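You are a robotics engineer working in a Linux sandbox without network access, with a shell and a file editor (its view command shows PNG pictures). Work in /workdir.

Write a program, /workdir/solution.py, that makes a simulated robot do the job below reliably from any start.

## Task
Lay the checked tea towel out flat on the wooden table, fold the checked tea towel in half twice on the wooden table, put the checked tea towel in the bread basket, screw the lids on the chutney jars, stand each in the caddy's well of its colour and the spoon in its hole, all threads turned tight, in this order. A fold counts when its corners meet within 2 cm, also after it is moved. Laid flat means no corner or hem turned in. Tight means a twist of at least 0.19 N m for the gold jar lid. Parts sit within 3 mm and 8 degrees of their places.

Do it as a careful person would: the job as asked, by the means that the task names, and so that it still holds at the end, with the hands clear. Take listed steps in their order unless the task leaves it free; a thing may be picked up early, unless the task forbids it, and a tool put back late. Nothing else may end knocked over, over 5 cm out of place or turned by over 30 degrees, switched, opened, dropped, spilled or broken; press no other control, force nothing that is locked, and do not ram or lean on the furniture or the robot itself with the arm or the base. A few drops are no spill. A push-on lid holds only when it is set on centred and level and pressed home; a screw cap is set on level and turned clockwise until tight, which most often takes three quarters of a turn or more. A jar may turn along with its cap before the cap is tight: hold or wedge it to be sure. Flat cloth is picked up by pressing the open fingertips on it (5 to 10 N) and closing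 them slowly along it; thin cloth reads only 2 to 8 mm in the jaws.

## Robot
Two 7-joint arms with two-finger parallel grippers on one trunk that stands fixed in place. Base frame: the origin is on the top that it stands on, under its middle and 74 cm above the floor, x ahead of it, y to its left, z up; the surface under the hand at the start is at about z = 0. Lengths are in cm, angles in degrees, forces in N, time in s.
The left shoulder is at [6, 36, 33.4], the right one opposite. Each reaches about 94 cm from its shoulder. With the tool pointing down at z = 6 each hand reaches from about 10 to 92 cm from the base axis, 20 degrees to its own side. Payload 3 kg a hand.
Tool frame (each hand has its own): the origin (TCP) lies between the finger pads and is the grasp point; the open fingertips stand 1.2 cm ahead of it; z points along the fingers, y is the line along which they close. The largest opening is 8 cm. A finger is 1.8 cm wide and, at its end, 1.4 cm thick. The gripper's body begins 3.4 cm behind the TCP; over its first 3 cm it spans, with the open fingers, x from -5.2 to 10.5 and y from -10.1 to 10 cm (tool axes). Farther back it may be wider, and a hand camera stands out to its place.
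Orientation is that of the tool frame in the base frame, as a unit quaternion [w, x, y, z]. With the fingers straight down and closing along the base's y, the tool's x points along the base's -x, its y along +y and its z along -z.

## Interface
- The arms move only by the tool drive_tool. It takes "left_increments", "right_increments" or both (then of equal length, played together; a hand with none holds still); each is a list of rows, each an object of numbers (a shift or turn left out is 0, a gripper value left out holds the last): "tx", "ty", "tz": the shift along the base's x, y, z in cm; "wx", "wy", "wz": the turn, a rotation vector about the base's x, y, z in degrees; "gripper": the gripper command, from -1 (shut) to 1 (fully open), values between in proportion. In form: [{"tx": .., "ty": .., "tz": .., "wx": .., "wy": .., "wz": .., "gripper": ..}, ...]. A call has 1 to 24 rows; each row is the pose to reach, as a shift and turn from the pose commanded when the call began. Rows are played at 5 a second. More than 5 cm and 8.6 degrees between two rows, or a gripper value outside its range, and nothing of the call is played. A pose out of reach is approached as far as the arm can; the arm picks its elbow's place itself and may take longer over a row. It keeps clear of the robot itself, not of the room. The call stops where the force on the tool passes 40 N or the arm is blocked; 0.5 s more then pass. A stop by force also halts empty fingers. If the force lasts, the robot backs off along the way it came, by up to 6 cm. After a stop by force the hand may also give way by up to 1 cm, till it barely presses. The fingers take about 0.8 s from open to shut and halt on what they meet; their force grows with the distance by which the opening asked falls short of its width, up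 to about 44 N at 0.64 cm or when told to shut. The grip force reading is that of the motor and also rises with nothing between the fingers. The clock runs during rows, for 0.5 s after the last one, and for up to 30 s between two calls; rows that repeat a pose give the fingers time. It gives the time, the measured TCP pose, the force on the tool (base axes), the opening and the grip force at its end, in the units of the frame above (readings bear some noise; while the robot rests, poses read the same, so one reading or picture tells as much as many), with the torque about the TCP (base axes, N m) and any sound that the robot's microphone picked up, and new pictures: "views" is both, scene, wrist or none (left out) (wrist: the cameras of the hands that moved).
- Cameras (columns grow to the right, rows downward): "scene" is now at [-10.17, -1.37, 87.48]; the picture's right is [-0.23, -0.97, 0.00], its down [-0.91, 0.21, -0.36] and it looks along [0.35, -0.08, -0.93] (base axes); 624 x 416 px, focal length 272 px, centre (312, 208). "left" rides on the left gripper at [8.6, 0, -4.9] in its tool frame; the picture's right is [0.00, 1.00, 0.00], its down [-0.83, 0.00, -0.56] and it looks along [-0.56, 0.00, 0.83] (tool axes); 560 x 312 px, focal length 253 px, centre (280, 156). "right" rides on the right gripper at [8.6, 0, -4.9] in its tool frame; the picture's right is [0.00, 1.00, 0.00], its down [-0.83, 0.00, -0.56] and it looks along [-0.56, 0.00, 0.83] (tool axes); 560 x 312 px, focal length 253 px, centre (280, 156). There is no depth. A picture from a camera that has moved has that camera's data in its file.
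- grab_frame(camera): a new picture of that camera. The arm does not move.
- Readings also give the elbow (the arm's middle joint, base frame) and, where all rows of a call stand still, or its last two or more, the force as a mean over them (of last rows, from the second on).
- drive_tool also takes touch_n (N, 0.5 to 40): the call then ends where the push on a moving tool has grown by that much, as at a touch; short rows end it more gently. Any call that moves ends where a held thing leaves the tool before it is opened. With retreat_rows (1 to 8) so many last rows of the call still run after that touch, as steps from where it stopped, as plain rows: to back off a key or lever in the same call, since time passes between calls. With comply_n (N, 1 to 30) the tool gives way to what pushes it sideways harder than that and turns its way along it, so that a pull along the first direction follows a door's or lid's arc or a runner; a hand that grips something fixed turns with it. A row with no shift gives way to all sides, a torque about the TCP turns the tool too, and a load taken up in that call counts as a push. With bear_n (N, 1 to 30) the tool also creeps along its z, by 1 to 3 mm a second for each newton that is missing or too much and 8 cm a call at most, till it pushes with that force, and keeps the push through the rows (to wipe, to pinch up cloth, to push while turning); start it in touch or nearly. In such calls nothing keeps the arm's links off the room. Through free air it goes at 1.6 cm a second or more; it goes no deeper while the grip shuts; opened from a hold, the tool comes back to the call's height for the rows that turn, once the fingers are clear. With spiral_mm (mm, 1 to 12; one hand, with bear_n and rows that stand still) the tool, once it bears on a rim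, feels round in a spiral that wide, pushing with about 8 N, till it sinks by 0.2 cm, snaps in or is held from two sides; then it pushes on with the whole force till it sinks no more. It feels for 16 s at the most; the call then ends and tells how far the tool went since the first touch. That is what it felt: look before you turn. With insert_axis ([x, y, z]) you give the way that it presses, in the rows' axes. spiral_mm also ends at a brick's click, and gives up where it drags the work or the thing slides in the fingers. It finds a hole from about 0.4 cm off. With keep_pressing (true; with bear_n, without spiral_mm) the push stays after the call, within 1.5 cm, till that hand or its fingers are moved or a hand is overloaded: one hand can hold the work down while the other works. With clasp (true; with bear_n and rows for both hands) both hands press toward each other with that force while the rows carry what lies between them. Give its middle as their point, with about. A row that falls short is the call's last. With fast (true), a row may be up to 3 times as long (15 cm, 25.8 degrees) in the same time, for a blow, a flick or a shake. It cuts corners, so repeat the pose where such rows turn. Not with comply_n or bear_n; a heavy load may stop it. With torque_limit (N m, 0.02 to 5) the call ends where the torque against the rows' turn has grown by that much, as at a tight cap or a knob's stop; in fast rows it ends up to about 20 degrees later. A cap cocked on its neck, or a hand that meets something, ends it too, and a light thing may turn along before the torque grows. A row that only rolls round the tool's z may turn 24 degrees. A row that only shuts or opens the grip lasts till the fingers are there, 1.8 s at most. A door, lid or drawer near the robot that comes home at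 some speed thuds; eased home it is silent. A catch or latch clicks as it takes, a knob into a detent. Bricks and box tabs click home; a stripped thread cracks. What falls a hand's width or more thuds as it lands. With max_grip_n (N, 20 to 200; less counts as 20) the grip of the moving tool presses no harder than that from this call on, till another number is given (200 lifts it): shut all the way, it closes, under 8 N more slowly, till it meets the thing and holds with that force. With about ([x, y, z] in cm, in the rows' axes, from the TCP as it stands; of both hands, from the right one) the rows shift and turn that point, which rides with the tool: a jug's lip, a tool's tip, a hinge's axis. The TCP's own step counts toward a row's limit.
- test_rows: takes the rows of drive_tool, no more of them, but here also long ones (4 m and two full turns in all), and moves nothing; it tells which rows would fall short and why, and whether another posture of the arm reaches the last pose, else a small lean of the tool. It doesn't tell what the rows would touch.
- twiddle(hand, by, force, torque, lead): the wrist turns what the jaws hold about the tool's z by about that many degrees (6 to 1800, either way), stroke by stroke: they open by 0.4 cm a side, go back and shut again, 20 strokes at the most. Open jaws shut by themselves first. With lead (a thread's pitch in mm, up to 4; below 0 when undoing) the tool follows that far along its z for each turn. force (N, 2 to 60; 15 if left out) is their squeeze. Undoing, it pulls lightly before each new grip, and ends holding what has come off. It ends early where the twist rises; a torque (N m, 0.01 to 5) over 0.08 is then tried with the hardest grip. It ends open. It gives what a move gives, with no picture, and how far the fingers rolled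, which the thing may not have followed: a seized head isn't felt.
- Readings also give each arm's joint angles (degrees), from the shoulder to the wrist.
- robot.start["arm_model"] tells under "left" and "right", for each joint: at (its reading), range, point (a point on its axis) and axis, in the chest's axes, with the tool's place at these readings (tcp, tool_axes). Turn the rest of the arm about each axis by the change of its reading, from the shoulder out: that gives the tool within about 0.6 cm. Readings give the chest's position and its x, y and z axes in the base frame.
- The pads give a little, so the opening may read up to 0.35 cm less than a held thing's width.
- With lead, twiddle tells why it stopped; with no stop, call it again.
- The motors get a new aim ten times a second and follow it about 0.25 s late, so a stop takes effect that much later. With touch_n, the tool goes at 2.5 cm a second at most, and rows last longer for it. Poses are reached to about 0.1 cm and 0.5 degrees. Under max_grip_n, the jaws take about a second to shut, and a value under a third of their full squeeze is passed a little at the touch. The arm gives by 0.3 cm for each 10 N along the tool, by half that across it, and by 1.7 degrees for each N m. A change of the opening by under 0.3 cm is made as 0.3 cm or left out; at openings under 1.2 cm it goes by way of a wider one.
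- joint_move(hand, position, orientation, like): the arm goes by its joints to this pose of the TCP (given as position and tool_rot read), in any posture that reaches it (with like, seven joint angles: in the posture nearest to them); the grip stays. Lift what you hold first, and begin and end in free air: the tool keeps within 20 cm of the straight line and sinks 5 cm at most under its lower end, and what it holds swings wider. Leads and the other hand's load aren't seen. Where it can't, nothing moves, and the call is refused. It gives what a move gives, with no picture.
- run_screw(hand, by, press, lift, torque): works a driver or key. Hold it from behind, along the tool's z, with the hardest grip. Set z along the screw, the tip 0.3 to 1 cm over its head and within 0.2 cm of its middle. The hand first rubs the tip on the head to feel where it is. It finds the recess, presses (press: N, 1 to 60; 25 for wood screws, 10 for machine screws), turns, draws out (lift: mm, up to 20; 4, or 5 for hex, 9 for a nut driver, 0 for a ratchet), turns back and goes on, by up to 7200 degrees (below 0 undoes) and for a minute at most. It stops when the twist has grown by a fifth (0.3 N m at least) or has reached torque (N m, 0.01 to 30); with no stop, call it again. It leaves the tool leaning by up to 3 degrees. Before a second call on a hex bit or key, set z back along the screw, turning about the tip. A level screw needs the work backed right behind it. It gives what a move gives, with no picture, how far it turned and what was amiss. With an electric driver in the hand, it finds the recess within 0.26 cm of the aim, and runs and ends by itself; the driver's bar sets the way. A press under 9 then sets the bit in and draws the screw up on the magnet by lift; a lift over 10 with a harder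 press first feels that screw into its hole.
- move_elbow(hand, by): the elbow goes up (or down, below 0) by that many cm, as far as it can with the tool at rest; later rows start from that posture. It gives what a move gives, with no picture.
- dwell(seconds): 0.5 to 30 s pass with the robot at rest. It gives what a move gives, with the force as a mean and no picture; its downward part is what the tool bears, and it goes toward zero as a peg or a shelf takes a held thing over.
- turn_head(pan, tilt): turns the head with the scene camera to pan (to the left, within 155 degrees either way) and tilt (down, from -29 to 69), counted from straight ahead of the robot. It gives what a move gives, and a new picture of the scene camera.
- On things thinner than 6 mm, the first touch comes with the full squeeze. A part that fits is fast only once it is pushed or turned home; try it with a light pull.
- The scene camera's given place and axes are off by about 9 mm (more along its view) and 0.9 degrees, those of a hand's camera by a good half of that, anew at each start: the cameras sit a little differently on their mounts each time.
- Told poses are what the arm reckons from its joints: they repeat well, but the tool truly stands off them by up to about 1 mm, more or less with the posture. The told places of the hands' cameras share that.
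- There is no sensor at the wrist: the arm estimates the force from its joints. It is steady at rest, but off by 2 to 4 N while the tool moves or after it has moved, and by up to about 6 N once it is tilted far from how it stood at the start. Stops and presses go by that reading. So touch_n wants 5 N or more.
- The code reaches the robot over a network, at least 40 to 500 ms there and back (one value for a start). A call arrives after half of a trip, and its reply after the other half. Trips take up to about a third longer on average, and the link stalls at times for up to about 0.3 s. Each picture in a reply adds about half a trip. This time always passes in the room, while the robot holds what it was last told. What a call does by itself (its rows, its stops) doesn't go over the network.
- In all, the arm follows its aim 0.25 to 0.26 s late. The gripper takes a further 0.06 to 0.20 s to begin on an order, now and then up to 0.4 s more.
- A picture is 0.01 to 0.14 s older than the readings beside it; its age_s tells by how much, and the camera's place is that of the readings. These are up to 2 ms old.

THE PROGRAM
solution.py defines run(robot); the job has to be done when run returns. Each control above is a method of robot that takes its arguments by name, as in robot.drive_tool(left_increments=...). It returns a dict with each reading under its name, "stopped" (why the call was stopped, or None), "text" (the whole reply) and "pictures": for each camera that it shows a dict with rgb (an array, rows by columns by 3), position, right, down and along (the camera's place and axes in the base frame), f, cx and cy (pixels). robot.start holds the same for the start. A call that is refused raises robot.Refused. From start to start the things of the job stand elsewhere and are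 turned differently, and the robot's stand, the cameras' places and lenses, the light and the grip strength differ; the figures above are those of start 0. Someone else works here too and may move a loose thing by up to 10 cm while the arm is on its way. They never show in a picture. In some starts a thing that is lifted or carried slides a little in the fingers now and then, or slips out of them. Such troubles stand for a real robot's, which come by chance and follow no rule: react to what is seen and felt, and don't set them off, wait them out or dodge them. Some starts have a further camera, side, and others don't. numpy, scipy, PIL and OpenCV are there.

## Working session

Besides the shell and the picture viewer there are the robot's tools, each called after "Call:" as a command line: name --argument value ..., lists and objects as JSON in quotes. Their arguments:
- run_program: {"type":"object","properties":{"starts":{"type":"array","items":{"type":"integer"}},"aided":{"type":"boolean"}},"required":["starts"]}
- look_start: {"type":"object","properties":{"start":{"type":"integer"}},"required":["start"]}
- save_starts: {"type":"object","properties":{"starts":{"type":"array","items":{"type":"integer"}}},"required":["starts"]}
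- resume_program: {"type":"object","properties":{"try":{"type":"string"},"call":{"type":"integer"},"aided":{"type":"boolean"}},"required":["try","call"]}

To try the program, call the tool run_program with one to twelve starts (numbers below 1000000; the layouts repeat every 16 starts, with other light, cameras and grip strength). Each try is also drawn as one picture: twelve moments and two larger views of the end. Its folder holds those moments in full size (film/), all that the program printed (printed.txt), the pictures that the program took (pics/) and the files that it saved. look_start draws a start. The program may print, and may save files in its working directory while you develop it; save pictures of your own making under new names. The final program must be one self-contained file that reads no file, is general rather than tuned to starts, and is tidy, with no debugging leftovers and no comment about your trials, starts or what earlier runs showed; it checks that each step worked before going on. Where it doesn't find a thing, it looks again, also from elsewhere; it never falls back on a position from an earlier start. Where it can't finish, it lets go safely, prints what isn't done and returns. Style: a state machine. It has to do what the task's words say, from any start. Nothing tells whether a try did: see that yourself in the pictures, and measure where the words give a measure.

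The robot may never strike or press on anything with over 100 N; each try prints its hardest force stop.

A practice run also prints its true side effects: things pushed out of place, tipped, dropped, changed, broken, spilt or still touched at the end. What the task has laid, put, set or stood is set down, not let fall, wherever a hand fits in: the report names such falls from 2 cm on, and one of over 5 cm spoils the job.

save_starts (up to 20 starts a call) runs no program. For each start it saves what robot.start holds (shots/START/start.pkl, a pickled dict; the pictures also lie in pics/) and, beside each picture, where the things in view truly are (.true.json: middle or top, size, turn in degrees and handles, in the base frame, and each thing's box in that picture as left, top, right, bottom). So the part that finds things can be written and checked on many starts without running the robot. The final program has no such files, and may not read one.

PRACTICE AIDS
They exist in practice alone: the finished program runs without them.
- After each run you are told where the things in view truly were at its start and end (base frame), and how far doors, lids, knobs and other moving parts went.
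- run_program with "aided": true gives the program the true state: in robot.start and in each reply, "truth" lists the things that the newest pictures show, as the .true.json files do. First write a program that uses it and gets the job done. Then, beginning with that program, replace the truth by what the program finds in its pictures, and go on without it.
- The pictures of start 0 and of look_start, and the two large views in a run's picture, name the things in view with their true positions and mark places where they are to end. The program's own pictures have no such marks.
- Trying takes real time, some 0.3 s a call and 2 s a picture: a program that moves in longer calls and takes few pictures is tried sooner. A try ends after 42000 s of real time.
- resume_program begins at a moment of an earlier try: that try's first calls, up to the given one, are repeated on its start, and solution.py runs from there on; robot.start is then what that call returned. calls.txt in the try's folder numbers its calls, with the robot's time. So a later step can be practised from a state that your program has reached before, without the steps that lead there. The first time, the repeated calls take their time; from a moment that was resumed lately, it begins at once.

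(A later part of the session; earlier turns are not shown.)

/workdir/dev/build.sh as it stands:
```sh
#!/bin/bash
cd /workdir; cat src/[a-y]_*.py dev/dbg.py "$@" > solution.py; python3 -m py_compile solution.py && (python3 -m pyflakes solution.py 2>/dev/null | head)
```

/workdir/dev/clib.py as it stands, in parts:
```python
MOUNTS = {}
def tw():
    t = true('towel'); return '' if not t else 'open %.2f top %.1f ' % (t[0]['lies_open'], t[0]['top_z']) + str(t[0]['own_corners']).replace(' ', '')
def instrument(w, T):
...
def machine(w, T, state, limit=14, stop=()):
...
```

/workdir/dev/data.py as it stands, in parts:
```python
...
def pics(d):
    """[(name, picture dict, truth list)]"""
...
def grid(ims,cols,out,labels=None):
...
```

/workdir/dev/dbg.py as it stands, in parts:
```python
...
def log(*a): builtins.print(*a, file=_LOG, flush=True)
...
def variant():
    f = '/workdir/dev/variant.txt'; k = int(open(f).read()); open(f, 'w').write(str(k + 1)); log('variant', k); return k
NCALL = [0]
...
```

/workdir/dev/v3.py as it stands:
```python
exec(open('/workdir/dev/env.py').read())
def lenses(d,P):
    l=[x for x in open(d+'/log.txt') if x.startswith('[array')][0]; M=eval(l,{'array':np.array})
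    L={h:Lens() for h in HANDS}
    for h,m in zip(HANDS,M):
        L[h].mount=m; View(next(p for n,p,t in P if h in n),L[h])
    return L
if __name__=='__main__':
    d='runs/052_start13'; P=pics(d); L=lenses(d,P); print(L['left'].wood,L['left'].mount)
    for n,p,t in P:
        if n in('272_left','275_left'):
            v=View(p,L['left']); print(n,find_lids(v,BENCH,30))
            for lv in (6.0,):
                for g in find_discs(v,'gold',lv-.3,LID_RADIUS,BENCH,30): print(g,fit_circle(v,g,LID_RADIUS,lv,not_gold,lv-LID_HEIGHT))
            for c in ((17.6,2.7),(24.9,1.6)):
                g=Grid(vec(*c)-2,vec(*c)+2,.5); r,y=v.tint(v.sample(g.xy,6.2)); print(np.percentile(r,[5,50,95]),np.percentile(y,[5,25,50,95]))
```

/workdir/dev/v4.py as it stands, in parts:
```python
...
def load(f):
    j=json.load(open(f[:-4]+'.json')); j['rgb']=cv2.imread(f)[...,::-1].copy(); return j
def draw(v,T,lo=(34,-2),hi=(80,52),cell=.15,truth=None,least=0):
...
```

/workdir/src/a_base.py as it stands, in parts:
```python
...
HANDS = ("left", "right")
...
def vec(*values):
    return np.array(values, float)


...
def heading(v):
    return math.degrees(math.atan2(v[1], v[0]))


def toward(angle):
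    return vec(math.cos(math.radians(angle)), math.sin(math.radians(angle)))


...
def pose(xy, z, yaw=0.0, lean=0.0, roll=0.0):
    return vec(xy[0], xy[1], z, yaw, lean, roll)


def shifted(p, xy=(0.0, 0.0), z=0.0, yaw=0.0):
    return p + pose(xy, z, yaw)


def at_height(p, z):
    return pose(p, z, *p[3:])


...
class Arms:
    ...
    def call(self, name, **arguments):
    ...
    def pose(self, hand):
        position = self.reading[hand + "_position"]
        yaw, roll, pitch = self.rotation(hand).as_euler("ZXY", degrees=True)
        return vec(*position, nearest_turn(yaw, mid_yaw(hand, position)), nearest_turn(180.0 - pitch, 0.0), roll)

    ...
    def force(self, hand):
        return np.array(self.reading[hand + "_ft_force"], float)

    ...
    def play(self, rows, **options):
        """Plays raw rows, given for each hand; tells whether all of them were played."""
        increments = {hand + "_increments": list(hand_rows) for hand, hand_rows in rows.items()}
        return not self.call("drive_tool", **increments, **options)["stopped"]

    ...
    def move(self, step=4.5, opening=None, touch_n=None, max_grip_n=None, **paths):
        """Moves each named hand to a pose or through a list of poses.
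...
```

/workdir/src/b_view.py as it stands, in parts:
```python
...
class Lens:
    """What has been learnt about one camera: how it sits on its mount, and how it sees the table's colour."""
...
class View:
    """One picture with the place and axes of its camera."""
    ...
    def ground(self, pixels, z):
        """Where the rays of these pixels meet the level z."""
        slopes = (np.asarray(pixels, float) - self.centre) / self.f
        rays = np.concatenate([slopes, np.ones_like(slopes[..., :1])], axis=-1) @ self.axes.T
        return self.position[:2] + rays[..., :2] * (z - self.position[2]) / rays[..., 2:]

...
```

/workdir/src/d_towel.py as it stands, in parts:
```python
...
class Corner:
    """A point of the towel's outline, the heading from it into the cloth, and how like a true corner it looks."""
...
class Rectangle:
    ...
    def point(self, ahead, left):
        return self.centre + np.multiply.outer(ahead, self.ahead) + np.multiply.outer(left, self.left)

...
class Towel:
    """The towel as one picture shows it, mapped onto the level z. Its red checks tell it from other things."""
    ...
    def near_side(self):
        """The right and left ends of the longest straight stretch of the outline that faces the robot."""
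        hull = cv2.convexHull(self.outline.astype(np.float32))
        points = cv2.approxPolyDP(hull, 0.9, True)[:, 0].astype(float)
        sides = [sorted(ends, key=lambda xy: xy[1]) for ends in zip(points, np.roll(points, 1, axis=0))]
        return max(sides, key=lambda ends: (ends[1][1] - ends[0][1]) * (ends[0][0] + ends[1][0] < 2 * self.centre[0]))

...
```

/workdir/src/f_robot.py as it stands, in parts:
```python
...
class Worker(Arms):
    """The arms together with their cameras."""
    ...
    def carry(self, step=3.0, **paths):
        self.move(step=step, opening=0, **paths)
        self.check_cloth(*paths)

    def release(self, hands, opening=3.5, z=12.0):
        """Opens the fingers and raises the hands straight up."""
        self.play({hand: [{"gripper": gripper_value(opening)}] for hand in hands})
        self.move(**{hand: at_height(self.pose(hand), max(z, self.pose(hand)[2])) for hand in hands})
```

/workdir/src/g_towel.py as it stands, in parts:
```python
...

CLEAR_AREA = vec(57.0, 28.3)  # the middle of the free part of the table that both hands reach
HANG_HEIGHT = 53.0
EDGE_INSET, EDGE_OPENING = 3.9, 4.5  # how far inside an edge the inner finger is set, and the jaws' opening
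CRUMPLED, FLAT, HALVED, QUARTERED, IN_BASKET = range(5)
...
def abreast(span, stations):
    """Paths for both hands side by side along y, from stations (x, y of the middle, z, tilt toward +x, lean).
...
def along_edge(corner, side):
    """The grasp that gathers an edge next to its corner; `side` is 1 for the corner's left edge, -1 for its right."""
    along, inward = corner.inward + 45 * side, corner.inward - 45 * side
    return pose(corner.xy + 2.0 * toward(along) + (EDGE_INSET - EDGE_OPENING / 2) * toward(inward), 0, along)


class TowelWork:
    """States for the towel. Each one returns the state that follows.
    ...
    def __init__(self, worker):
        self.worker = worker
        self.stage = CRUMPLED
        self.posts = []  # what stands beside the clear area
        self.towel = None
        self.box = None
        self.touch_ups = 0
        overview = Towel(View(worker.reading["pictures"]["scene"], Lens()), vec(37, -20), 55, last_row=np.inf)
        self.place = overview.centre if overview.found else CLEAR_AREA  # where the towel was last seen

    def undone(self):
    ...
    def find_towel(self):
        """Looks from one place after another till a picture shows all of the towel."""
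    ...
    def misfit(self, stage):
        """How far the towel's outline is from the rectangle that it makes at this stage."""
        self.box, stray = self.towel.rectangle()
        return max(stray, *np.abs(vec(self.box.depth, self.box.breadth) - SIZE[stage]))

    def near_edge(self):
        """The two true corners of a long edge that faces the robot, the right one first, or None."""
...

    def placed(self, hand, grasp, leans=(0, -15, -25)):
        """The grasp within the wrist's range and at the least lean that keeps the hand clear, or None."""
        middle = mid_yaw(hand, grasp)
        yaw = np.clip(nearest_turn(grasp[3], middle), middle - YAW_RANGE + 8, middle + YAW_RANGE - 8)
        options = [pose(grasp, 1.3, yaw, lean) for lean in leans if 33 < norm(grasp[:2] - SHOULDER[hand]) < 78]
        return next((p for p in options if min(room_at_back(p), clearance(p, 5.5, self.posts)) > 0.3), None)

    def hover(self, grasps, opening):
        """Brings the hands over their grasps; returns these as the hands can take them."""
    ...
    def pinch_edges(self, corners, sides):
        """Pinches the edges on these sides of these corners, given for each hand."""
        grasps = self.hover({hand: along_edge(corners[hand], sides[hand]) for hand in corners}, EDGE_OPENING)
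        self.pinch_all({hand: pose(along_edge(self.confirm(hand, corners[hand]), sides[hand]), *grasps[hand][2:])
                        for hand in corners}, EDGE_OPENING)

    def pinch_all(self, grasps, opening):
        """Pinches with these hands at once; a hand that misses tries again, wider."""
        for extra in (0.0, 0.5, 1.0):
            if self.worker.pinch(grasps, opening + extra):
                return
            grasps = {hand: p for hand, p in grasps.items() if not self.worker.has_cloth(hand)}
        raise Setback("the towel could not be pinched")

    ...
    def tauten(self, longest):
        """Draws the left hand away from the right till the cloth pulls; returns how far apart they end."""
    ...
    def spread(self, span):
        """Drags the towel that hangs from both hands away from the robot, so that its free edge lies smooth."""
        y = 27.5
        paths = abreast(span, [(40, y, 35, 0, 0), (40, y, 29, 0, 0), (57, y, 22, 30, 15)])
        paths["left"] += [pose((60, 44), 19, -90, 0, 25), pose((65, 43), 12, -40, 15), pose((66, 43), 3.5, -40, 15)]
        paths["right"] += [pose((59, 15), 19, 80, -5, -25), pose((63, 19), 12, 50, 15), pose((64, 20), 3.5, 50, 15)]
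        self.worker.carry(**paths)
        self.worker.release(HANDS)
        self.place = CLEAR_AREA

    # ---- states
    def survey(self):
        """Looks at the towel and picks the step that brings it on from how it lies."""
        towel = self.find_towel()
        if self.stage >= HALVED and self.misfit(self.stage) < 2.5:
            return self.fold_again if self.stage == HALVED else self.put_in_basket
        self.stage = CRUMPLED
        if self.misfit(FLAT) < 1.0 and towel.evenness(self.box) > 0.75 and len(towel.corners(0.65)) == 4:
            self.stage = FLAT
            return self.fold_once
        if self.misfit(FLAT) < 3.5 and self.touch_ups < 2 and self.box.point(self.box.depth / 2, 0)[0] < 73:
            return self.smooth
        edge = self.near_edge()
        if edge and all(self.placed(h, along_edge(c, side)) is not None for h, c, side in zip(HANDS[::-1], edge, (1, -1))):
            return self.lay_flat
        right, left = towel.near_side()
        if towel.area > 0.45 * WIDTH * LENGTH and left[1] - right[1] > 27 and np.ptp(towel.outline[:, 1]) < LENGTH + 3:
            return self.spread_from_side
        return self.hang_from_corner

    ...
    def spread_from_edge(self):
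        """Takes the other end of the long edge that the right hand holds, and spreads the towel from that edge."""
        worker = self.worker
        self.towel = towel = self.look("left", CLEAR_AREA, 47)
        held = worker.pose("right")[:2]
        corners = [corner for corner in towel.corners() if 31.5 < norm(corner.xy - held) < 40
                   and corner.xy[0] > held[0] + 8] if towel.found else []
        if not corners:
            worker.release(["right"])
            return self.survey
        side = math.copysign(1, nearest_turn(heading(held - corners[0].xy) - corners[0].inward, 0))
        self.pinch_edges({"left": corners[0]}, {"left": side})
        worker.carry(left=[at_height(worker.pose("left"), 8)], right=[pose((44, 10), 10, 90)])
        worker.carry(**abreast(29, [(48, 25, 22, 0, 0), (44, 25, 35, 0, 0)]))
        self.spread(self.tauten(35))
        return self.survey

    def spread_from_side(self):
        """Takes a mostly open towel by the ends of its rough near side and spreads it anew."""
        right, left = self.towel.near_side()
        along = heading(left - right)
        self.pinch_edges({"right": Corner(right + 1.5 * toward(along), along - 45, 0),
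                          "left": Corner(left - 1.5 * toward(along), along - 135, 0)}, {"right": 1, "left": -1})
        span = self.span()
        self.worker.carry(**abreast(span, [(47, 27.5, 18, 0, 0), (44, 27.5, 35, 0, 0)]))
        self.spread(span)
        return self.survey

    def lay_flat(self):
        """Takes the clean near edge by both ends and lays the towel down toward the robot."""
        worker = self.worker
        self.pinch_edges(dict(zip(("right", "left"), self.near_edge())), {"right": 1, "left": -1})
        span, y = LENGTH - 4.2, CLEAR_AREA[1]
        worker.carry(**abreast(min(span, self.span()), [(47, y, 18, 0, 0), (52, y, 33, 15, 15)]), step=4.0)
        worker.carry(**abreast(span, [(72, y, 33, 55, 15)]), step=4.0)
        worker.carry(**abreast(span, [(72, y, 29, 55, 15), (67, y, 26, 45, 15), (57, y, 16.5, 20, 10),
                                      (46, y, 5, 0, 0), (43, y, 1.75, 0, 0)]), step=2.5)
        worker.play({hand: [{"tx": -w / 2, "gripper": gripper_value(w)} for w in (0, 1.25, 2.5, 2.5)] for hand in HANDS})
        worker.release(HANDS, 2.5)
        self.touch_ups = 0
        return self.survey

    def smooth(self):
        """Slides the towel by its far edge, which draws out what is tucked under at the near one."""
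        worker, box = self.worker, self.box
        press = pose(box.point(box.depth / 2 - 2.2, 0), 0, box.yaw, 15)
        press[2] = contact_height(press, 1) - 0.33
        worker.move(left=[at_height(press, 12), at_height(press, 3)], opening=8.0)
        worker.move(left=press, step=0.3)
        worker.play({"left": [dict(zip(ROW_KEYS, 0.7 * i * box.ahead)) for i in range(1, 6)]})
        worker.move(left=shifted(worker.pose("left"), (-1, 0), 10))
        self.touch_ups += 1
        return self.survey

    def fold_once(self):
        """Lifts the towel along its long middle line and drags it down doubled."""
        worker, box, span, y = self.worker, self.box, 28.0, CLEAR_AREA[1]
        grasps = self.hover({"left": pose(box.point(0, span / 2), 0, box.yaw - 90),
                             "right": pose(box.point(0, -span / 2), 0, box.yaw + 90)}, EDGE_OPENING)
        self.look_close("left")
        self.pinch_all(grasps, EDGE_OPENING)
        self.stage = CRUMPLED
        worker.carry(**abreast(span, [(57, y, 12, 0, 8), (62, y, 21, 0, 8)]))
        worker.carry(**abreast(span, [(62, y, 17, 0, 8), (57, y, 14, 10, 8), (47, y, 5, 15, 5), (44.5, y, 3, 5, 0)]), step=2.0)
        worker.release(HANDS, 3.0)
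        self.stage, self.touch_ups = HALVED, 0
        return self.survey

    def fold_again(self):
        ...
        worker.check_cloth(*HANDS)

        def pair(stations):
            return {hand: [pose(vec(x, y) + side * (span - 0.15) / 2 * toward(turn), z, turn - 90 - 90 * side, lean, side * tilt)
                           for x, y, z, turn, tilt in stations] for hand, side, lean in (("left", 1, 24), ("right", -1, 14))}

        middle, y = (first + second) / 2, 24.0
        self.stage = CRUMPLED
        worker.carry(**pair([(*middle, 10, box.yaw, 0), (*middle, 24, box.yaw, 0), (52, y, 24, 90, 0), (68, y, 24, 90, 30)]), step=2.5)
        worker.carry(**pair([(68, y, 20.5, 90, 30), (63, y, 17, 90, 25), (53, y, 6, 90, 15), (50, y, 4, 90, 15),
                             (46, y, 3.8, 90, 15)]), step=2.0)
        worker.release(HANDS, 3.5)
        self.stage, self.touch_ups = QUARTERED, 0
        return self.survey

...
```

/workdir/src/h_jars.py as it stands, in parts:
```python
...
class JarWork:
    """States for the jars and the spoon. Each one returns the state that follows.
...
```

View /tmp/m.png

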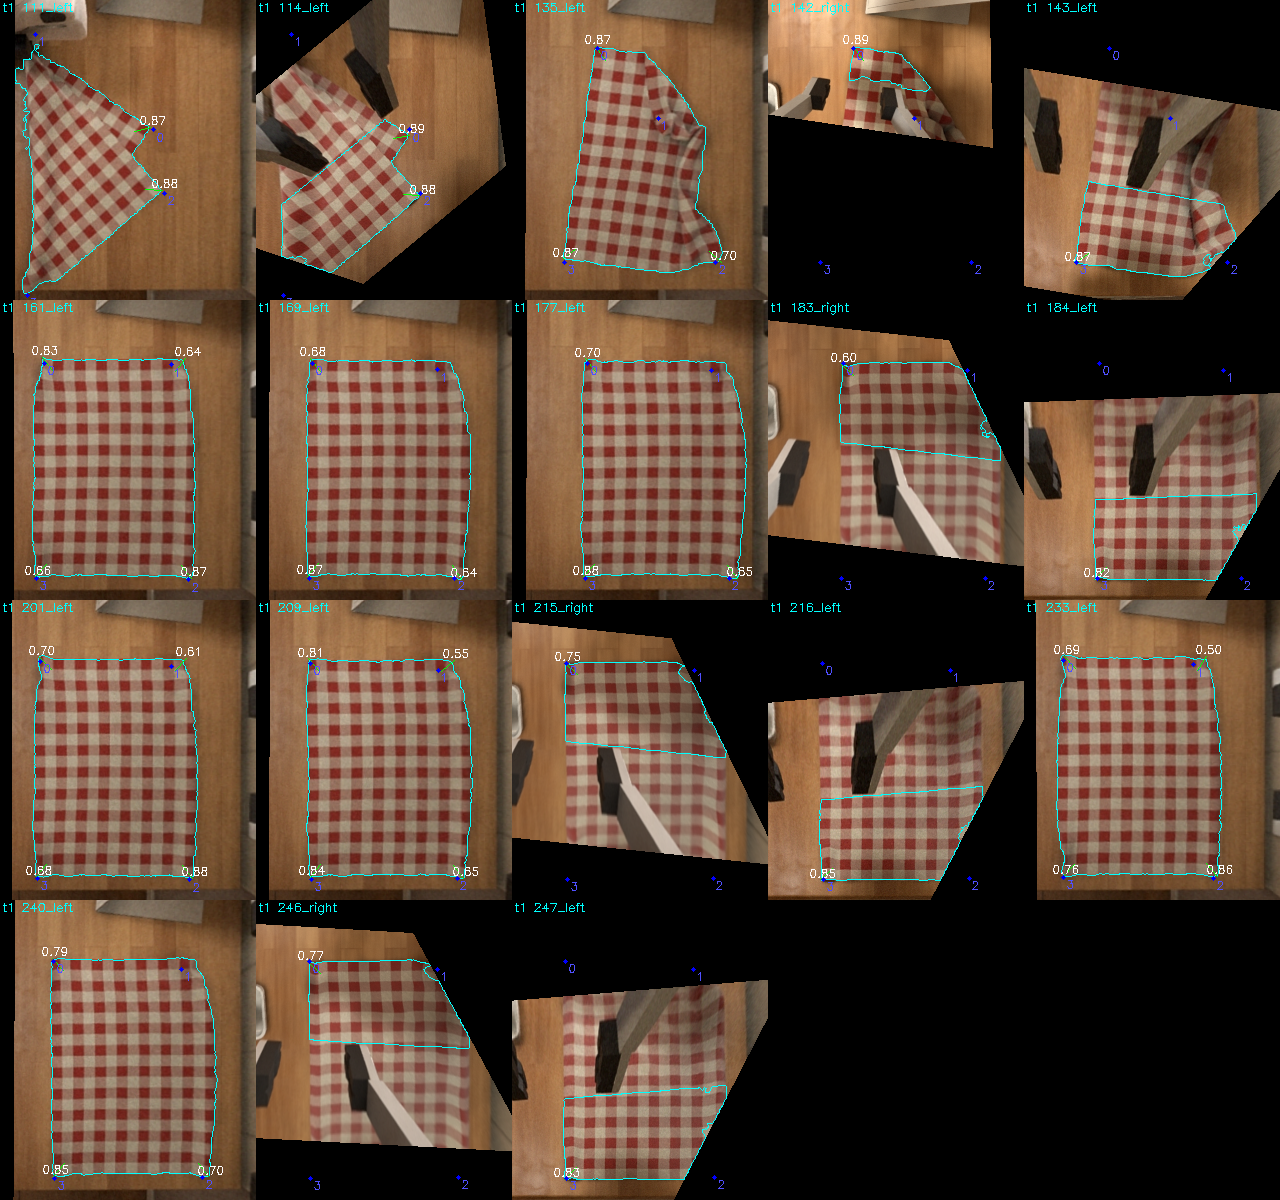

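```bash
cd /workdir
python3 - <<'E'
s=open('src/g_towel.py').read()
s=s.replace("CLEAR_AREA = vec(57.0, 28.3)","CLEAR_AREA = vec(57.0, 29.2)")
s=s.replace('''        if self.misfit(FLAT) < 3.5 and self.touch_ups < 2 and self.box.point(self.box.depth / 2, 0)[0] < 73:
            return self.smooth
        edge = self.near_edge()
        if edge and all(self.placed(h, along_edge(c, side)) is not None for h, c, side in zip(HANDS[::-1], edge, (1, -1))):
            return self.lay_flat
''','''        if self.laid and self.misfit(FLAT) < 3.5 and self.box.point(self.box.depth / 2, 0)[0] < 72.5:
            return self.smooth
        edge = self.near_edge()
        if edge and not self.laid and all(self.placed(hand, along_edge(corner, side)) is not None
                                          for hand, corner, side in zip(HANDS[::-1], edge, (1, -1))):
            return self.lay_flat
''')
s=s.replace('''        self.touch_ups = 0
        overview''','''        self.laid = False  # whether the towel lies as `lay_flat` left it
        overview''')
s=s.replace('''        self.touch_ups = 0
        return self.survey

    def smooth''','''        self.laid = True
        return self.survey

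    def smooth''')
s=s.replace('''        self.touch_ups += 1
''','')
s=s.replace("self.stage, self.touch_ups = HALVED, 0","self.stage = HALVED").replace("self.stage, self.touch_ups = QUARTERED, 0","self.stage = QUARTERED")
s=s.replace('''        self.worker.release(HANDS)
        self.place = CLEAR_AREA
''','''        self.worker.release(HANDS)
        self.place, self.laid = CLEAR_AREA, False
''')
s=s.replace("self.spread(self.tauten(35))","self.spread(self.tauten(32))")
s=s.replace('''        """Takes a mostly open towel by the ends of its rough near side and spreads it anew."""
        right, left = self.towel.near_side()
        along = heading(left - right)
        self.pinch_edges({"right": Corner(right + 1.5 * toward(along), along - 45, 0),
                          "left": Corner(left - 1.5 * toward(along), along - 135, 0)}, {"right": 1, "left": -1})
        span = self.span()
''','''        """Takes a mostly open towel by the ends of its near side and spreads it anew, the other side up."""
        right, left = self.towel.near_side()
        along = heading(left - right)
        self.pinch_edges({"right": Corner(right + toward(along), along - 45, 0),
                          "left": Corner(left - toward(along), along - 135, 0)}, {"right": 1, "left": -1})
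        span = self.span() - 1.5
''')
s=s.replace('''(46, y, 5, 0, 0), (43, y, 1.75, 0, 0)]), step=2.5)''','''(46, y, 5, 0, 0), (42, y, 1.75, 0, 0)]), step=2.5)''')
s=s.replace("[(57, y, 12, 0, 8), (62, y, 21, 0, 8)]","[(57, y, 12, 0, 0), (62, y, 21, 15, 0)]")
s=s.replace("[(62, y, 17, 0, 8), (57, y, 14, 10, 8), (47, y, 5, 15, 5), (44.5, y, 3, 5, 0)]","[(62, y, 17, 15, 0), (57, y, 14, 15, 0), (47, y, 5, 15, 0), (44.5, y, 3, 5, 0)]")
s=s.replace("leans=(0, -15, -25)","leans=(0, -8, -15, -25)")
s=s.replace("(*middle, 24, box.yaw, 0), (52, y, 24, 90, 0)","(middle[0], y, 24, box.yaw, 0), (52, y, 24, 90, 0)")
open('src/g_towel.py','w').write(s)
E
cat >> dev/clib.py <<'E'
def restore(robot):
    """dev/resume.txt: one line per resume, 'rundir stage laid state stop1,stop2'"""
    spec = open('/workdir/dev/resume.txt').read().split('\n')[variant()].split(); log(spec)
    w = Worker(robot); w.reading = dict(w.reading); w.reading['pictures'] = pickle.load(open('/workdir/shots/0/start.pkl', 'rb'))['pictures']
    J = JarWork(w); T = TowelWork(w); instrument(w, T)
    for line in open('/workdir/runs/%s/log.txt' % spec[0]):
        k, _, v = line.partition(' ')
        if k in ('MOUNTS', 'WOOD', 'POSTS'): log(line.strip()); v = eval(v)
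        if k == 'MOUNTS':
            for l, m in zip(w.lenses.values(), v): l.mount = np.array(m)
        if k == 'WOOD':
            for l, m in zip(w.lenses.values(), v): l.wood = np.array(m)
        if k == 'POSTS': T.posts = [tuple(p) for p in v]
    T.place = CLEAR_AREA; T.stage = int(spec[1]); T.laid = bool(int(spec[2])); NCALL[0] = int(spec[3])
    if 'left_position' not in w.reading: w.call('dwell', seconds=0.5)
    return w, J, T, spec[4:]
E
cat > dev/r1.py <<'E'
def run(robot):
    w, J, T, spec = restore(robot)
    machine(w, T, getattr(T, spec[0]), int(spec[1]), spec[2].split(',') if len(spec) > 2 else ())
E
cat > dev/resume.txt <<'E'
057_start4 0 1 139 survey 7
057_start1 0 1 136 survey 7 fold_once
E
echo 0 > dev/variant.txt; dev/build.sh dev/clib.py dev/r1.py; sed -n '136,143p' runs/057_start4/calls.txt;  sed -n '134,139p' runs/057_start1/calls.txt
```

```text
136 259.9 s drive_tool
137 262.0 s drive_tool
138 263.8 s drive_tool
139 265.3 s drive_tool
140 265.6 s test_rows
141 268.4 s drive_tool
142 268.8 s grab_frame
143 269.5 s test_rows
134 235.0 s drive_tool
135 236.6 s drive_tool
136 237.8 s drive_tool
137 237.9 s test_rows
138 240.4 s drive_tool
139 240.6 s grab_frame
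```

Call:
resume_program --try "057_start4" --call 139 --aided true

```text
start 4: the program ran to its end; ended at 362 s after 51 calls; force stops 0; side effects: naan towel is still touched; picture: runs/058_start4/film.png
truly, at the start (base frame, cm): checked tea towel middle [22.6, -24.2, 1.8], its own corners [[19.6, -16.6, 0.1], [14.1, -22.2, 2.0], [29.0, -35.4, 0.3], [36.9, -20.6, 0.1]], 31% lying open; wooden table top [36.9, -26.2, 0.0], turned -90.0 degrees; bread basket top [20.5, -56.4, 0.5], turned -84.0 degrees; wooden caddy middle [23.6, 2.9, 1.2], turned -89.0 degrees; cilantro chutney jar middle [30.8, 17.1, 3.0], turned -97.0 degrees; tomato chutney jar middle [23.0, 18.1, 3.0], turned -97.0 degrees; chutney spoon middle [18.8, 15.4, 6.3], turned -97.0 degrees; gold jar lid middle [15.3, 19.1, 1.1], turned -97.0 degrees; gold jar lid middle [7.6, 20.1, 1.1], turned -97.0 degrees; leaflet middle [64.7, -18.5, 13.3], turned -90.0 degrees; bread basket middle [20.5, -56.4, 2.0], turned -84.0 degrees
truly, at the end (base frame, cm): checked tea towel middle [49.2, 29.5, 2.5], its own corners [[50.6, 16.6, 0.1], [55.6, 14.7, 0.1], [56.5, 44.5, 0.2], [56.1, 44.8, 0.1]], 35% lying open; wooden table top [36.9, -26.2, 0.0], turned -90.0 degrees; bread basket top [20.5, -56.4, 0.5], turned -84.0 degrees; wooden caddy middle [23.6, 2.9, 1.2], turned -89.0 degrees; cilantro chutney jar middle [30.8, 17.1, 3.0], turned -97.0 degrees; tomato chutney jar middle [23.0, 18.1, 3.0], turned -97.0 degrees; chutney spoon middle [18.8, 15.4, 6.3], turned -97.0 degrees; gold jar lid middle [15.3, 19.1, 1.1], turned -97.0 degrees; gold jar lid middle [7.6, 20.1, 1.1], turned -97.0 degrees; narrow dish middle [19.2, 18.6, 1.3], turned -97.0 degrees
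```

Call:
resume_program --try "057_start1" --call 136 --aided true

```text
start 1: the program ran to its end; ended at 392 s after 69 calls; force stops 0; side effects: none; picture: runs/059_start1/film.png
truly, at the start (base frame, cm): checked tea towel middle [22.6, -24.2, 1.8], its own corners [[19.6, -16.6, 0.1], [14.1, -22.2, 2.0], [29.0, -35.4, 0.3], [36.9, -20.6, 0.1]], 31% lying open; wooden table top [36.9, -26.2, 0.0], turned -90.0 degrees; wooden caddy middle [23.9, 1.7, 1.2], turned -74.0 degrees; cilantro chutney jar middle [30.9, 18.0, 3.0], turned -93.0 degrees; tomato chutney jar middle [23.2, 18.5, 3.0], turned -93.0 degrees; chutney spoon middle [19.1, 15.5, 6.3], turned -93.0 degrees; gold jar lid middle [15.4, 18.9, 1.1], turned -93.0 degrees; gold jar lid middle [7.6, 19.4, 1.1], turned -93.0 degrees; leaflet middle [63.5, -19.4, 13.3], turned -84.0 degrees; bread basket middle [16.4, -58.5, 2.0], turned -92.0 degrees
truly, at the end (base frame, cm): checked tea towel middle [55.0, 29.3, 0.2], its own corners [[39.9, 9.8, 0.3], [70.3, 10.1, 0.5], [70.5, 49.3, 0.1], [40.8, 48.8, 0.1]], 96% lying open; wooden table top [36.9, -26.2, 0.0], turned -90.0 degrees; wooden caddy middle [23.9, 1.7, 1.2], turned -74.0 degrees; cilantro chutney jar middle [30.9, 18.0, 3.0], turned -93.0 degrees; tomato chutney jar middle [23.2, 18.5, 3.0], turned -93.0 degrees; chutney spoon middle [19.1, 15.5, 6.3], turned -93.0 degrees; gold jar lid middle [15.4, 18.9, 1.1], turned -93.0 degrees; gold jar lid middle [7.6, 19.4, 1.1], turned -93.0 degrees; bread basket middle [16.4, -58.5, 2.0], turned -92.0 degrees
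```

```bash
cd /workdir; for s in 058_start4 059_start1; do echo "== $s"; cut -c1-200 runs/$s/log.txt | grep -v '^MOUNTS\|^WOOD\|^POSTS'; done; ls runs/058_start4/pics | tr '\n' ' '
```

```text
== 058_start4
variant 0
['057_start4', '0', '1', '139', 'survey', '7']
survey 265.3 call 139
   look l True [59.07 28.19] 31.9x39.3 y-0.3 s0.53 e0.91 (74.7,47.7|0.89) (74.3,8.3|0.88) (43.5,48.1|0.84) (43.3,8.4|0.83) 
         open 1.00 top 1.0 [[43.6,9.0,0.1],[74.6,8.4,0.1],[74.4,48.0,0.1],[43.6,47.8,0.1]]
fold_once 269.3 call 142
   pinch l [ 59.15  42.19 -90.33] w0.21 r [58.99 14.19 89.67] w0.20
survey 304.5 call 156
   look l True [50.76 29.51] 15.9x39.4 y-0.6 s1.17 e0.84 (42.9,49.4|0.88) (58.8,49.2|0.86) (57.5,9.4|0.78) 
         open 0.49 top 2.1 [[52.4,13.2,0.1],[57.7,9.8,0.3],[58.5,48.9,0.2],[58.2,49.1,0.1]]
fold_again 314.4 call 161
   pinch r [44.6  29.57 -0.56] w0.29
SETBACK the left hand has no hold on the towel
SETBACK in recover the left hand cannot reach [48.0, 40.0, 30.0, -20.0, 0.0, 0.0]
survey 356.5 call 178
SETBACK the right hand cannot reach [38.0, -52.0, 30.0, 30.0, 0.0, 0.0]
SETBACK in recover the left hand cannot reach [48.0, 40.0, 30.0, -20.0, 0.0, 0.0]
survey 356.5 call 182
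SETBACK the right hand cannot reach [38.0, -52.0, 30.0, 30.0, 0.0, 0.0]
SETBACK in recover the left hand cannot reach [48.0, 40.0, 30.0, -20.0, 0.0, 0.0]
survey 356.5 call 186
SETBACK the right hand cannot reach [38.0, -52.0, 30.0, 30.0, 0.0, 0.0]
SETBACK in recover the left hand cannot reach [48.0, 40.0, 30.0, -20.0, 0.0, 0.0]
end 356.5 call 190 918
== 059_start1
variant 1
['057_start1', '0', '1', '136', 'survey', '7', 'fold_once']
survey 237.8 call 136
   look l True [58.11 28.7 ] 29.5x39.2 y0.8 s2.75 e0.68 (43.5,48.3|0.85) (44.1,8.5|0.70) (71.6,49.1|0.66) 
         open 0.90 top 2.0 [[44.1,9.3,0.3],[66.6,10.5,0.1],[69.6,48.0,0.7],[43.6,48.0,0.2]]
spread_from_side 240.9 call 139
   pinch r [45.13 16.72 90.  ] w0.23 l [ 45.05  45.83 -90.  ] w0.24
survey 274.1 call 154
   look l True [58.67 27.19] 26.4x39.3 y3.6 s4.96 e0.16 (47.5,6.3|0.89) (44.6,45.8|0.63) 
         open 0.77 top 3.3 [[58.5,15.2,0.2],[47.4,6.4,0.1],[45.5,45.5,2.0],[64.1,43.7,0.2]]
spread_from_side 285.1 call 160
  STOP 309.7 stopped in row 5 (left hand): the held thing left the tool; the commanded pose is now the measured one
   pinch r [48.75  8.61 94.76] w0.25 l [ 46.35  42.23 -85.24] w0.21
survey 329.6 call 177
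   look l True [57.06 28.68] 24.9x39.6 y5.0 s6.09 e0.25 (42.9,47.4|0.87) (47.2,7.7|0.87) 
         open 0.75 top 2.8 [[47.1,7.9,0.1],[63.6,24.7,1.9],[62.4,46.7,0.8],[43.0,46.9,0.1]]
lay_flat 340.6 call 183
   pinch r [48.48 10.05 98.63] w0.24 l [ 44.76  45.03 -88.06] w0.25
survey 382.8 call 200
   look l True [55.   29.44] 31.6x39.8 y0.5 s1.57 e0.81 (70.5,49.6|0.89) (70.5,9.8|0.84) (40.5,49.4|0.83) (40.4,9.4|0.62) 
         open 0.96 top 1.7 [[39.9,9.8,0.3],[70.3,10.1,0.5],[70.5,49.3,0.1],[40.8,48.8,0.1]]
end 391.6 call 205 1021
173_left.json 173_left.png 180_left.json 180_left.png 195_left.json 195_left.png 201_right.json 201_right.png 
```

```bash
cd /workdir; cat dev/v4.py | head -40; cat > dev/v6.py <<'E'
# usage: v6.py cols run[:a-b,c]... : maps of towel pictures using logged mounts
exec(open('/workdir/dev/v4.py').read().split("if __name__")[0])
import sys,warnings; warnings.simplefilter('ignore')
def loglens(d):
    L={h:Lens() for h in HANDS}
    for line in open('runs/%s/log.txt'%d):
        k,_,v=line.partition(' ')
        if k=='MOUNTS':
            for l,m in zip(L.values(),eval(v)): l.mount=np.array(m)
        if k=='WOOD':
            for l,m in zip(L.values(),eval(v)): l.wood=np.array(m)
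    return L
if __name__=='__main__':
  ims=[];lab=[]
  for d in sys.argv[2:]:
    d,*sel=d.split(':'); P=pics('runs/'+d); L=loglens(d)
    for n,p,t in P:
        k=int(n.split('_')[0])
        if 'scene' in n or (sel and not any(int(a.split('-')[0])<=k<=int(a.split('-')[-1]) for a in sel[0].split(','))) or (not sel and k<56): continue
        if not sel and p['position'][2]<25: continue
        v=View(p,L[n.split('_')[1]]); c=v.ground(vec(280,115),0); tw=tt(t or [],'towel')
        lo,hi=((34,0),(80,52)) if c[1]>0 else (c-(23,26),c+(23,26))
        T=Towel(v,(vec(*lo)+hi)/2); ims.append(draw(v,T,lo,hi,.17,tw[0]['own_corners'] if tw else None,.5)); lab.append(d[:3]+'/'+d[9:]+' '+n)
  grid(ims,int(sys.argv[1]),'/tmp/m.png',lab)
E
python3 dev/v6.py 4 058_start4 059_start1; cp /tmp/m.png /tmp/m1.png
```

```text
exec(open("/workdir/dev/v3.py").read().split("if __"+"name__")[0])
import json,time
def load(f):
    j=json.load(open(f[:-4]+'.json')); j['rgb']=cv2.imread(f)[...,::-1].copy(); return j
def draw(v,T,lo=(34,-2),hi=(80,52),cell=.15,truth=None,least=0):
    g=Grid(lo,hi,cell); im=np.nan_to_num(v.sample(g.xy,.15)); im=np.ascontiguousarray(np.clip(im*150/np.percentile(im,90),0,255).astype(np.uint8))
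    px=lambda p:tuple(np.rint((np.array(p[:2])-g.low)/cell).astype(int).tolist())
    if T.found:
        for p in T.outline: cv2.circle(im,px(p),0,(0,255,255))
        for c in T.corners(least):
            cv2.line(im,px(c.xy),px(c.xy+3*toward(c.inward)),(0,255,0),1); cv2.putText(im,'%.2f'%c.likeness,px(c.xy+vec(-2,-.5)),0,.38,(255,255,255))
    for k,c in enumerate(truth if truth is not None else []):
        cv2.circle(im,px(c),2,(0,0,255),-1); cv2.putText(im,str(k),px(np.array(c[:2])+vec(.5,2)),0,.38,(80,80,255))
    return im
if __name__=='__main__':
    F=sorted(glob.glob('runs/014_start*/pics/0[2-9]*right.png'))[:7]+['runs/014_start1/pics/052_left.png','runs/014_start9/pics/037_left.png','runs/033_start9/pics/072_left.png','runs/021_start9/pics/075_left.png',sorted(glob.glob('runs/029_start9/pics/*left.png'))[-1]]
    ims=[];lab=[]
    for f in F:
        v=View(load(f),Lens()); t=time.time(); T=Towel(v,vec(57,26),last_row=250); s=''
        if T.found:
            b,st=T.rectangle(); s='%.1fx%.1f y%.1f s%.2f e%.2f'%(b.depth,b.breadth,b.yaw,st,T.evenness(b)); T.corners()
        print(f,s,round(time.time()-t,2)); ims.append(draw(v,T)); lab.append(s)
    grid(ims,4,'/tmp/m.png',lab)
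```

View /tmp/m1.png

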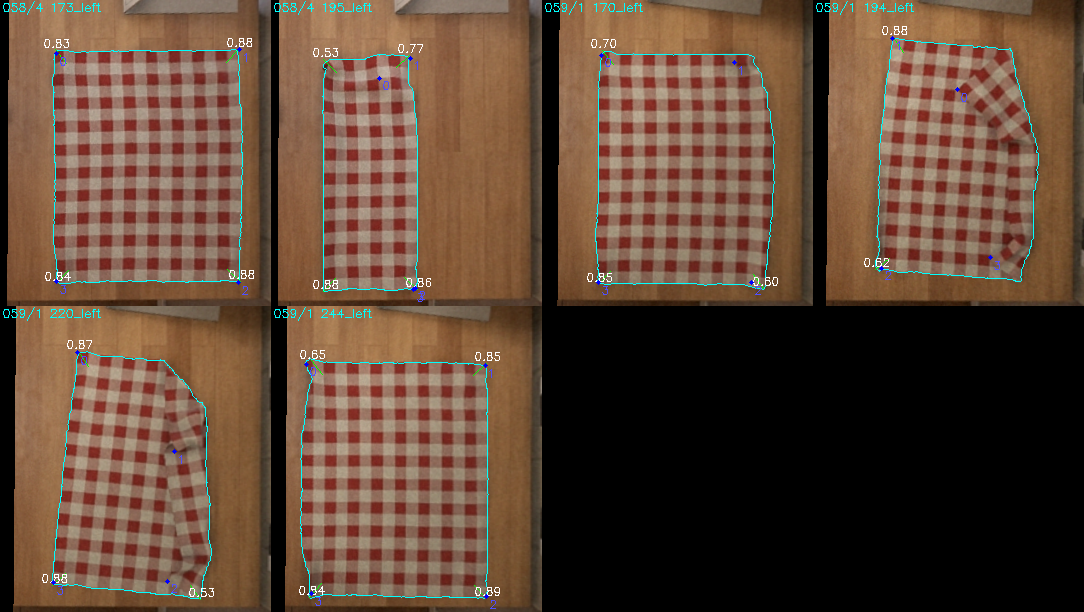

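View /workdir/runs/058_start4/film.png

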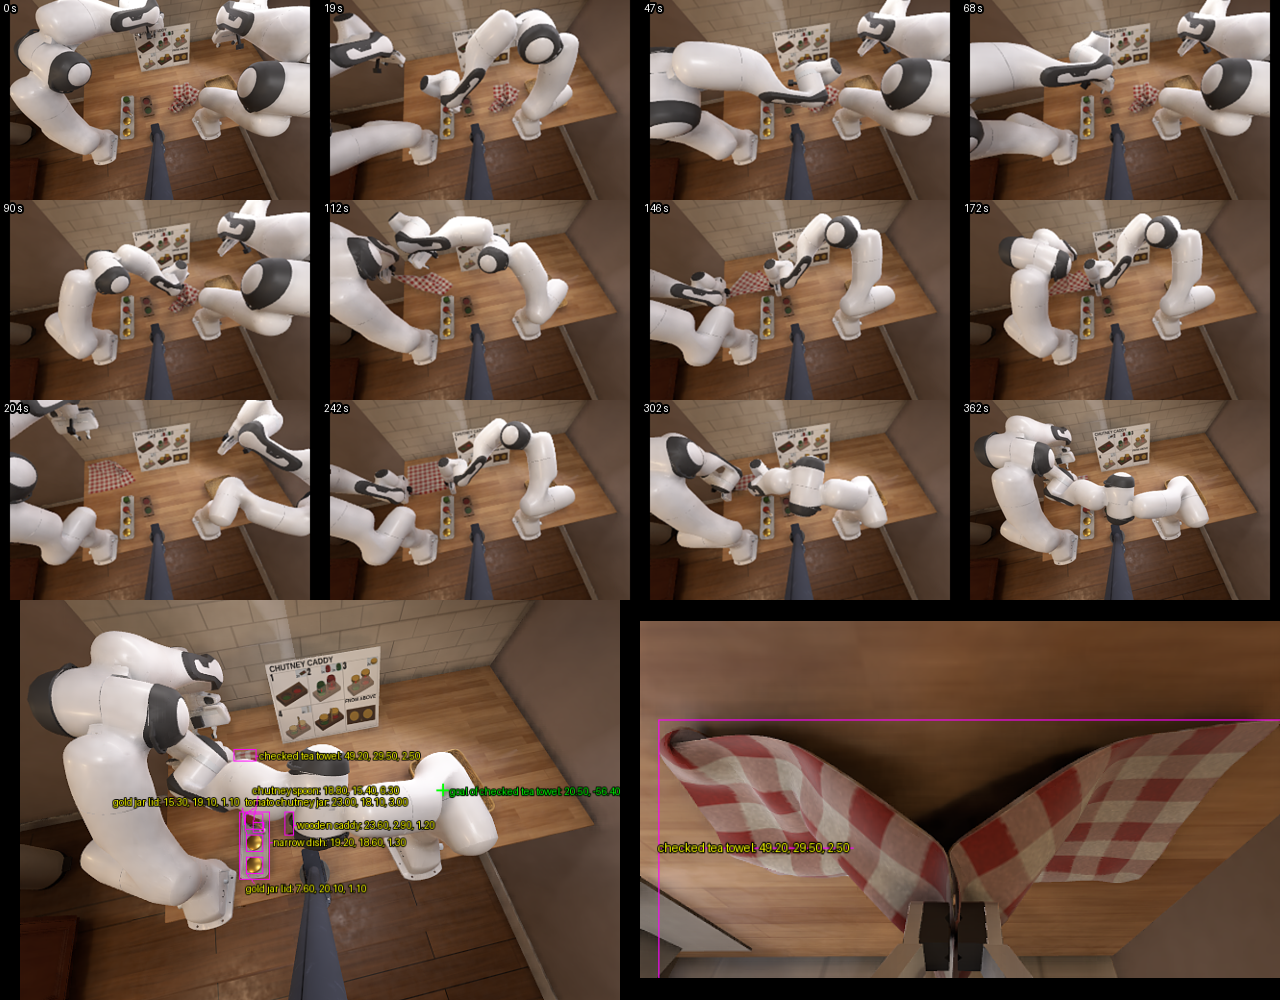

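```bash
cd /workdir
cat > dev/r2.py <<'E'
def see(w, tag):
    w.call('grab_frame', camera='scene'); log(tag, tw())
def run(robot):
    w, J, T, spec = restore(robot); iron, span = int(spec[0]), float(spec[1])
    T.find_towel(); T.misfit(FLAT); box = T.box; y = CLEAR_AREA[1]
    if iron:
        g = {'left': pose(box.point(2.0 - box.depth / 2, box.breadth / 2 - 2), 0, box.yaw - 90), 'right': pose(box.point(2.0 - box.depth / 2, 2 - box.breadth / 2), 0, box.yaw + 90)}
        g = T.hover(g, 0)
        for d in (0, 2.5):
            w.move(**{h: at_height(shifted(p, (0, d * (1 if h == 'right' else -1))), 3) for h, p in g.items()})
            w.play({h: [{'tz': z - 1.6} for z in (1.0, .6, .4, .25, .1, 0, -.1, -.2, -.27, -.27, -.27)] for h in g}); log('pressed', w.force('left'), w.force('right'))
            w.move(**{h: at_height(w.pose(h), 4) for h in g}); see(w, 'ironed')
        w.move(**{h: at_height(w.pose(h), 13) for h in g})
    grasps = T.hover({"left": pose(box.point(0, span / 2), 0, box.yaw - 90), "right": pose(box.point(0, -span / 2), 0, box.yaw + 90)}, EDGE_OPENING)
    T.pinch_all(grasps, EDGE_OPENING); ln = -grasps['right'][4]
    w.carry(**abreast(span, [(57, y, 12, 0, ln), (62, y, 21, 15, ln)])); see(w, 'hang')
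    w.carry(**abreast(span, [(62, y, 17, 15, ln), (57, y, 14, 15, ln)]), step=2.0); see(w, 'touch')
    w.carry(**abreast(span, [(47, y, 5, 15, 0), (44.5, y, 3, 5, 0)]), step=2.0)
    w.release(HANDS, 3.0); T.find_towel(); log('end call', NCALL[0])
E
cat > dev/resume.txt <<'E'
057_start4 0 1 139 1 35
057_start4 0 1 139 0 35
E
echo 0 > dev/variant.txt; dev/build.sh dev/clib.py dev/r2.py
```

```text
(no output)
```

Call:
resume_program --try "057_start4" --call 139 --aided true

```text
start 4: the program crashed; ended at 295 s after 16 calls; force stops 0; side effects: none; picture: runs/060_start4/film.png
truly, at the start (base frame, cm): checked tea towel middle [22.6, -24.2, 1.8], its own corners [[19.6, -16.6, 0.1], [14.1, -22.2, 2.0], [29.0, -35.4, 0.3], [36.9, -20.6, 0.1]], 31% lying open; wooden table top [36.9, -26.2, 0.0], turned -90.0 degrees; bread basket top [20.5, -56.4, 0.5], turned -84.0 degrees; wooden caddy middle [23.6, 2.9, 1.2], turned -89.0 degrees; cilantro chutney jar middle [30.8, 17.1, 3.0], turned -97.0 degrees; tomato chutney jar middle [23.0, 18.1, 3.0], turned -97.0 degrees; chutney spoon middle [18.8, 15.4, 6.3], turned -97.0 degrees; gold jar lid middle [15.3, 19.1, 1.1], turned -97.0 degrees; gold jar lid middle [7.6, 20.1, 1.1], turned -97.0 degrees; leaflet middle [64.7, -18.5, 13.3], turned -90.0 degrees; bread basket middle [20.5, -56.4, 2.0], turned -84.0 degrees
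truly, at the end (base frame, cm): checked tea towel middle [59.1, 28.2, 0.1], its own corners [[43.4, 9.0, 0.1], [74.6, 8.4, 0.1], [74.4, 48.0, 0.1], [43.3, 47.8, 0.1]], 100% lying open; wooden table top [36.9, -26.2, 0.0], turned -90.0 degrees; wooden caddy middle [23.6, 2.9, 1.2], turned -89.0 degrees; cilantro chutney jar middle [30.8, 17.1, 3.0], turned -97.0 degrees; tomato chutney jar middle [23.0, 18.1, 3.0], turned -97.0 degrees; chutney spoon middle [18.8, 15.4, 6.3], turned -97.0 degrees; gold jar lid middle [15.3, 19.1, 1.1], turned -97.0 degrees; gold jar lid middle [7.6, 20.1, 1.1], turned -97.0 degrees; narrow dish middle [19.2, 18.6, 1.3], turned -97.0 degrees; leaflet middle [64.7, -18.5, 13.3], turned -90.0 degrees
Traceback (most recent call last):
  File "solution.py", line 1608, in run
    grasps = T.hover({"left": pose(box.point(0, span / 2), 0, box.yaw - 90), "right": pose(box.point(0, -span / 2), 0, box.yaw + 90)}, EDGE_OPENING)
  File "solution.py", line 897, in hover
    raise Setback("there is no room for the hand at the towel")
<run_path>.Setback: there is no room for the hand at the towel
```

Call:
resume_program --try "057_start4" --call 139 --aided true

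```text
start 4: the program crashed; ended at 269 s after 3 calls; force stops 0; side effects: none; picture: runs/061_start4/film.png
truly, at the start (base frame, cm): checked tea towel middle [22.6, -24.2, 1.8], its own corners [[19.6, -16.6, 0.1], [14.1, -22.2, 2.0], [29.0, -35.4, 0.3], [36.9, -20.6, 0.1]], 31% lying open; wooden table top [36.9, -26.2, 0.0], turned -90.0 degrees; bread basket top [20.5, -56.4, 0.5], turned -84.0 degrees; wooden caddy middle [23.6, 2.9, 1.2], turned -89.0 degrees; cilantro chutney jar middle [30.8, 17.1, 3.0], turned -97.0 degrees; tomato chutney jar middle [23.0, 18.1, 3.0], turned -97.0 degrees; chutney spoon middle [18.8, 15.4, 6.3], turned -97.0 degrees; gold jar lid middle [15.3, 19.1, 1.1], turned -97.0 degrees; gold jar lid middle [7.6, 20.1, 1.1], turned -97.0 degrees; leaflet middle [64.7, -18.5, 13.3], turned -90.0 degrees; bread basket middle [20.5, -56.4, 2.0], turned -84.0 degrees
truly, at the end (base frame, cm): checked tea towel middle [59.1, 28.2, 0.1], its own corners [[43.6, 9.0, 0.1], [74.6, 8.4, 0.1], [74.4, 48.0, 0.1], [43.6, 47.8, 0.1]], 100% lying open; wooden table top [36.9, -26.2, 0.0], turned -90.0 degrees; wooden caddy middle [23.6, 2.9, 1.2], turned -89.0 degrees; cilantro chutney jar middle [30.8, 17.1, 3.0], turned -97.0 degrees; tomato chutney jar middle [23.0, 18.1, 3.0], turned -97.0 degrees; chutney spoon middle [18.8, 15.4, 6.3], turned -97.0 degrees; gold jar lid middle [15.3, 19.1, 1.1], turned -97.0 degrees; gold jar lid middle [7.6, 20.1, 1.1], turned -97.0 degrees; bread basket middle [20.5, -56.4, 2.0], turned -84.0 degrees
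Traceback (most recent call last):
  File "solution.py", line 1608, in run
    grasps = T.hover({"left": pose(box.point(0, span / 2), 0, box.yaw - 90), "right": pose(box.point(0, -span / 2), 0, box.yaw + 90)}, EDGE_OPENING)
  File "solution.py", line 897, in hover
    raise Setback("there is no room for the hand at the towel")
<run_path>.Setback: there is no room for the hand at the towel
```

```bash
cd /workdir; cat > dev/lg.sh <<'E'
#!/bin/bash
cd /workdir/runs; for d in "$@"; do for s in ${d}*; do echo "== $s"; cut -c1-190 $s/log.txt | grep -v '^MOUNTS\|^WOOD\|^POSTS\|^variant'; done; done
E
chmod +x dev/lg.sh; dev/lg.sh 060 061
```

```text
== 060_start4
['057_start4', '0', '1', '139', '1', '35']
   look l True [59.04 28.21] 31.9x39.3 y-0.4 s0.52 e0.91 (74.7,47.8|0.88) (74.4,8.4|0.88) (43.5,48.2|0.87) (43.2,8.5|0.86) 
         open 1.00 top 1.0 [[43.6,9.0,0.1],[74.6,8.4,0.1],[74.4,48.0,0.1],[43.6,47.8,0.1]]
pressed [ 0.2 -0.3  7.5] [0.3 1.6 6.8]
ironed open 1.00 top 0.6 [[43.4,9.0,0.1],[74.6,8.4,0.1],[74.4,48.0,0.1],[43.3,47.8,0.1]]
pressed [-0.8  2.   6.3] [0.4 0.  7.7]
ironed open 1.00 top 0.6 [[43.4,9.0,0.1],[74.6,8.4,0.1],[74.4,48.0,0.1],[43.3,47.8,0.1]]
== 061_start4
['057_start4', '0', '1', '139', '0', '35']
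   look l True [59.03 28.2 ] 31.9x39.3 y-0.4 s0.48 e0.91 (74.7,47.7|0.89) (43.6,48.2|0.88) (74.4,8.3|0.87) (43.3,8.4|0.84) 
         open 1.00 top 1.0 [[43.6,9.0,0.1],[74.6,8.4,0.1],[74.4,48.0,0.1],[43.6,47.8,0.1]]
```

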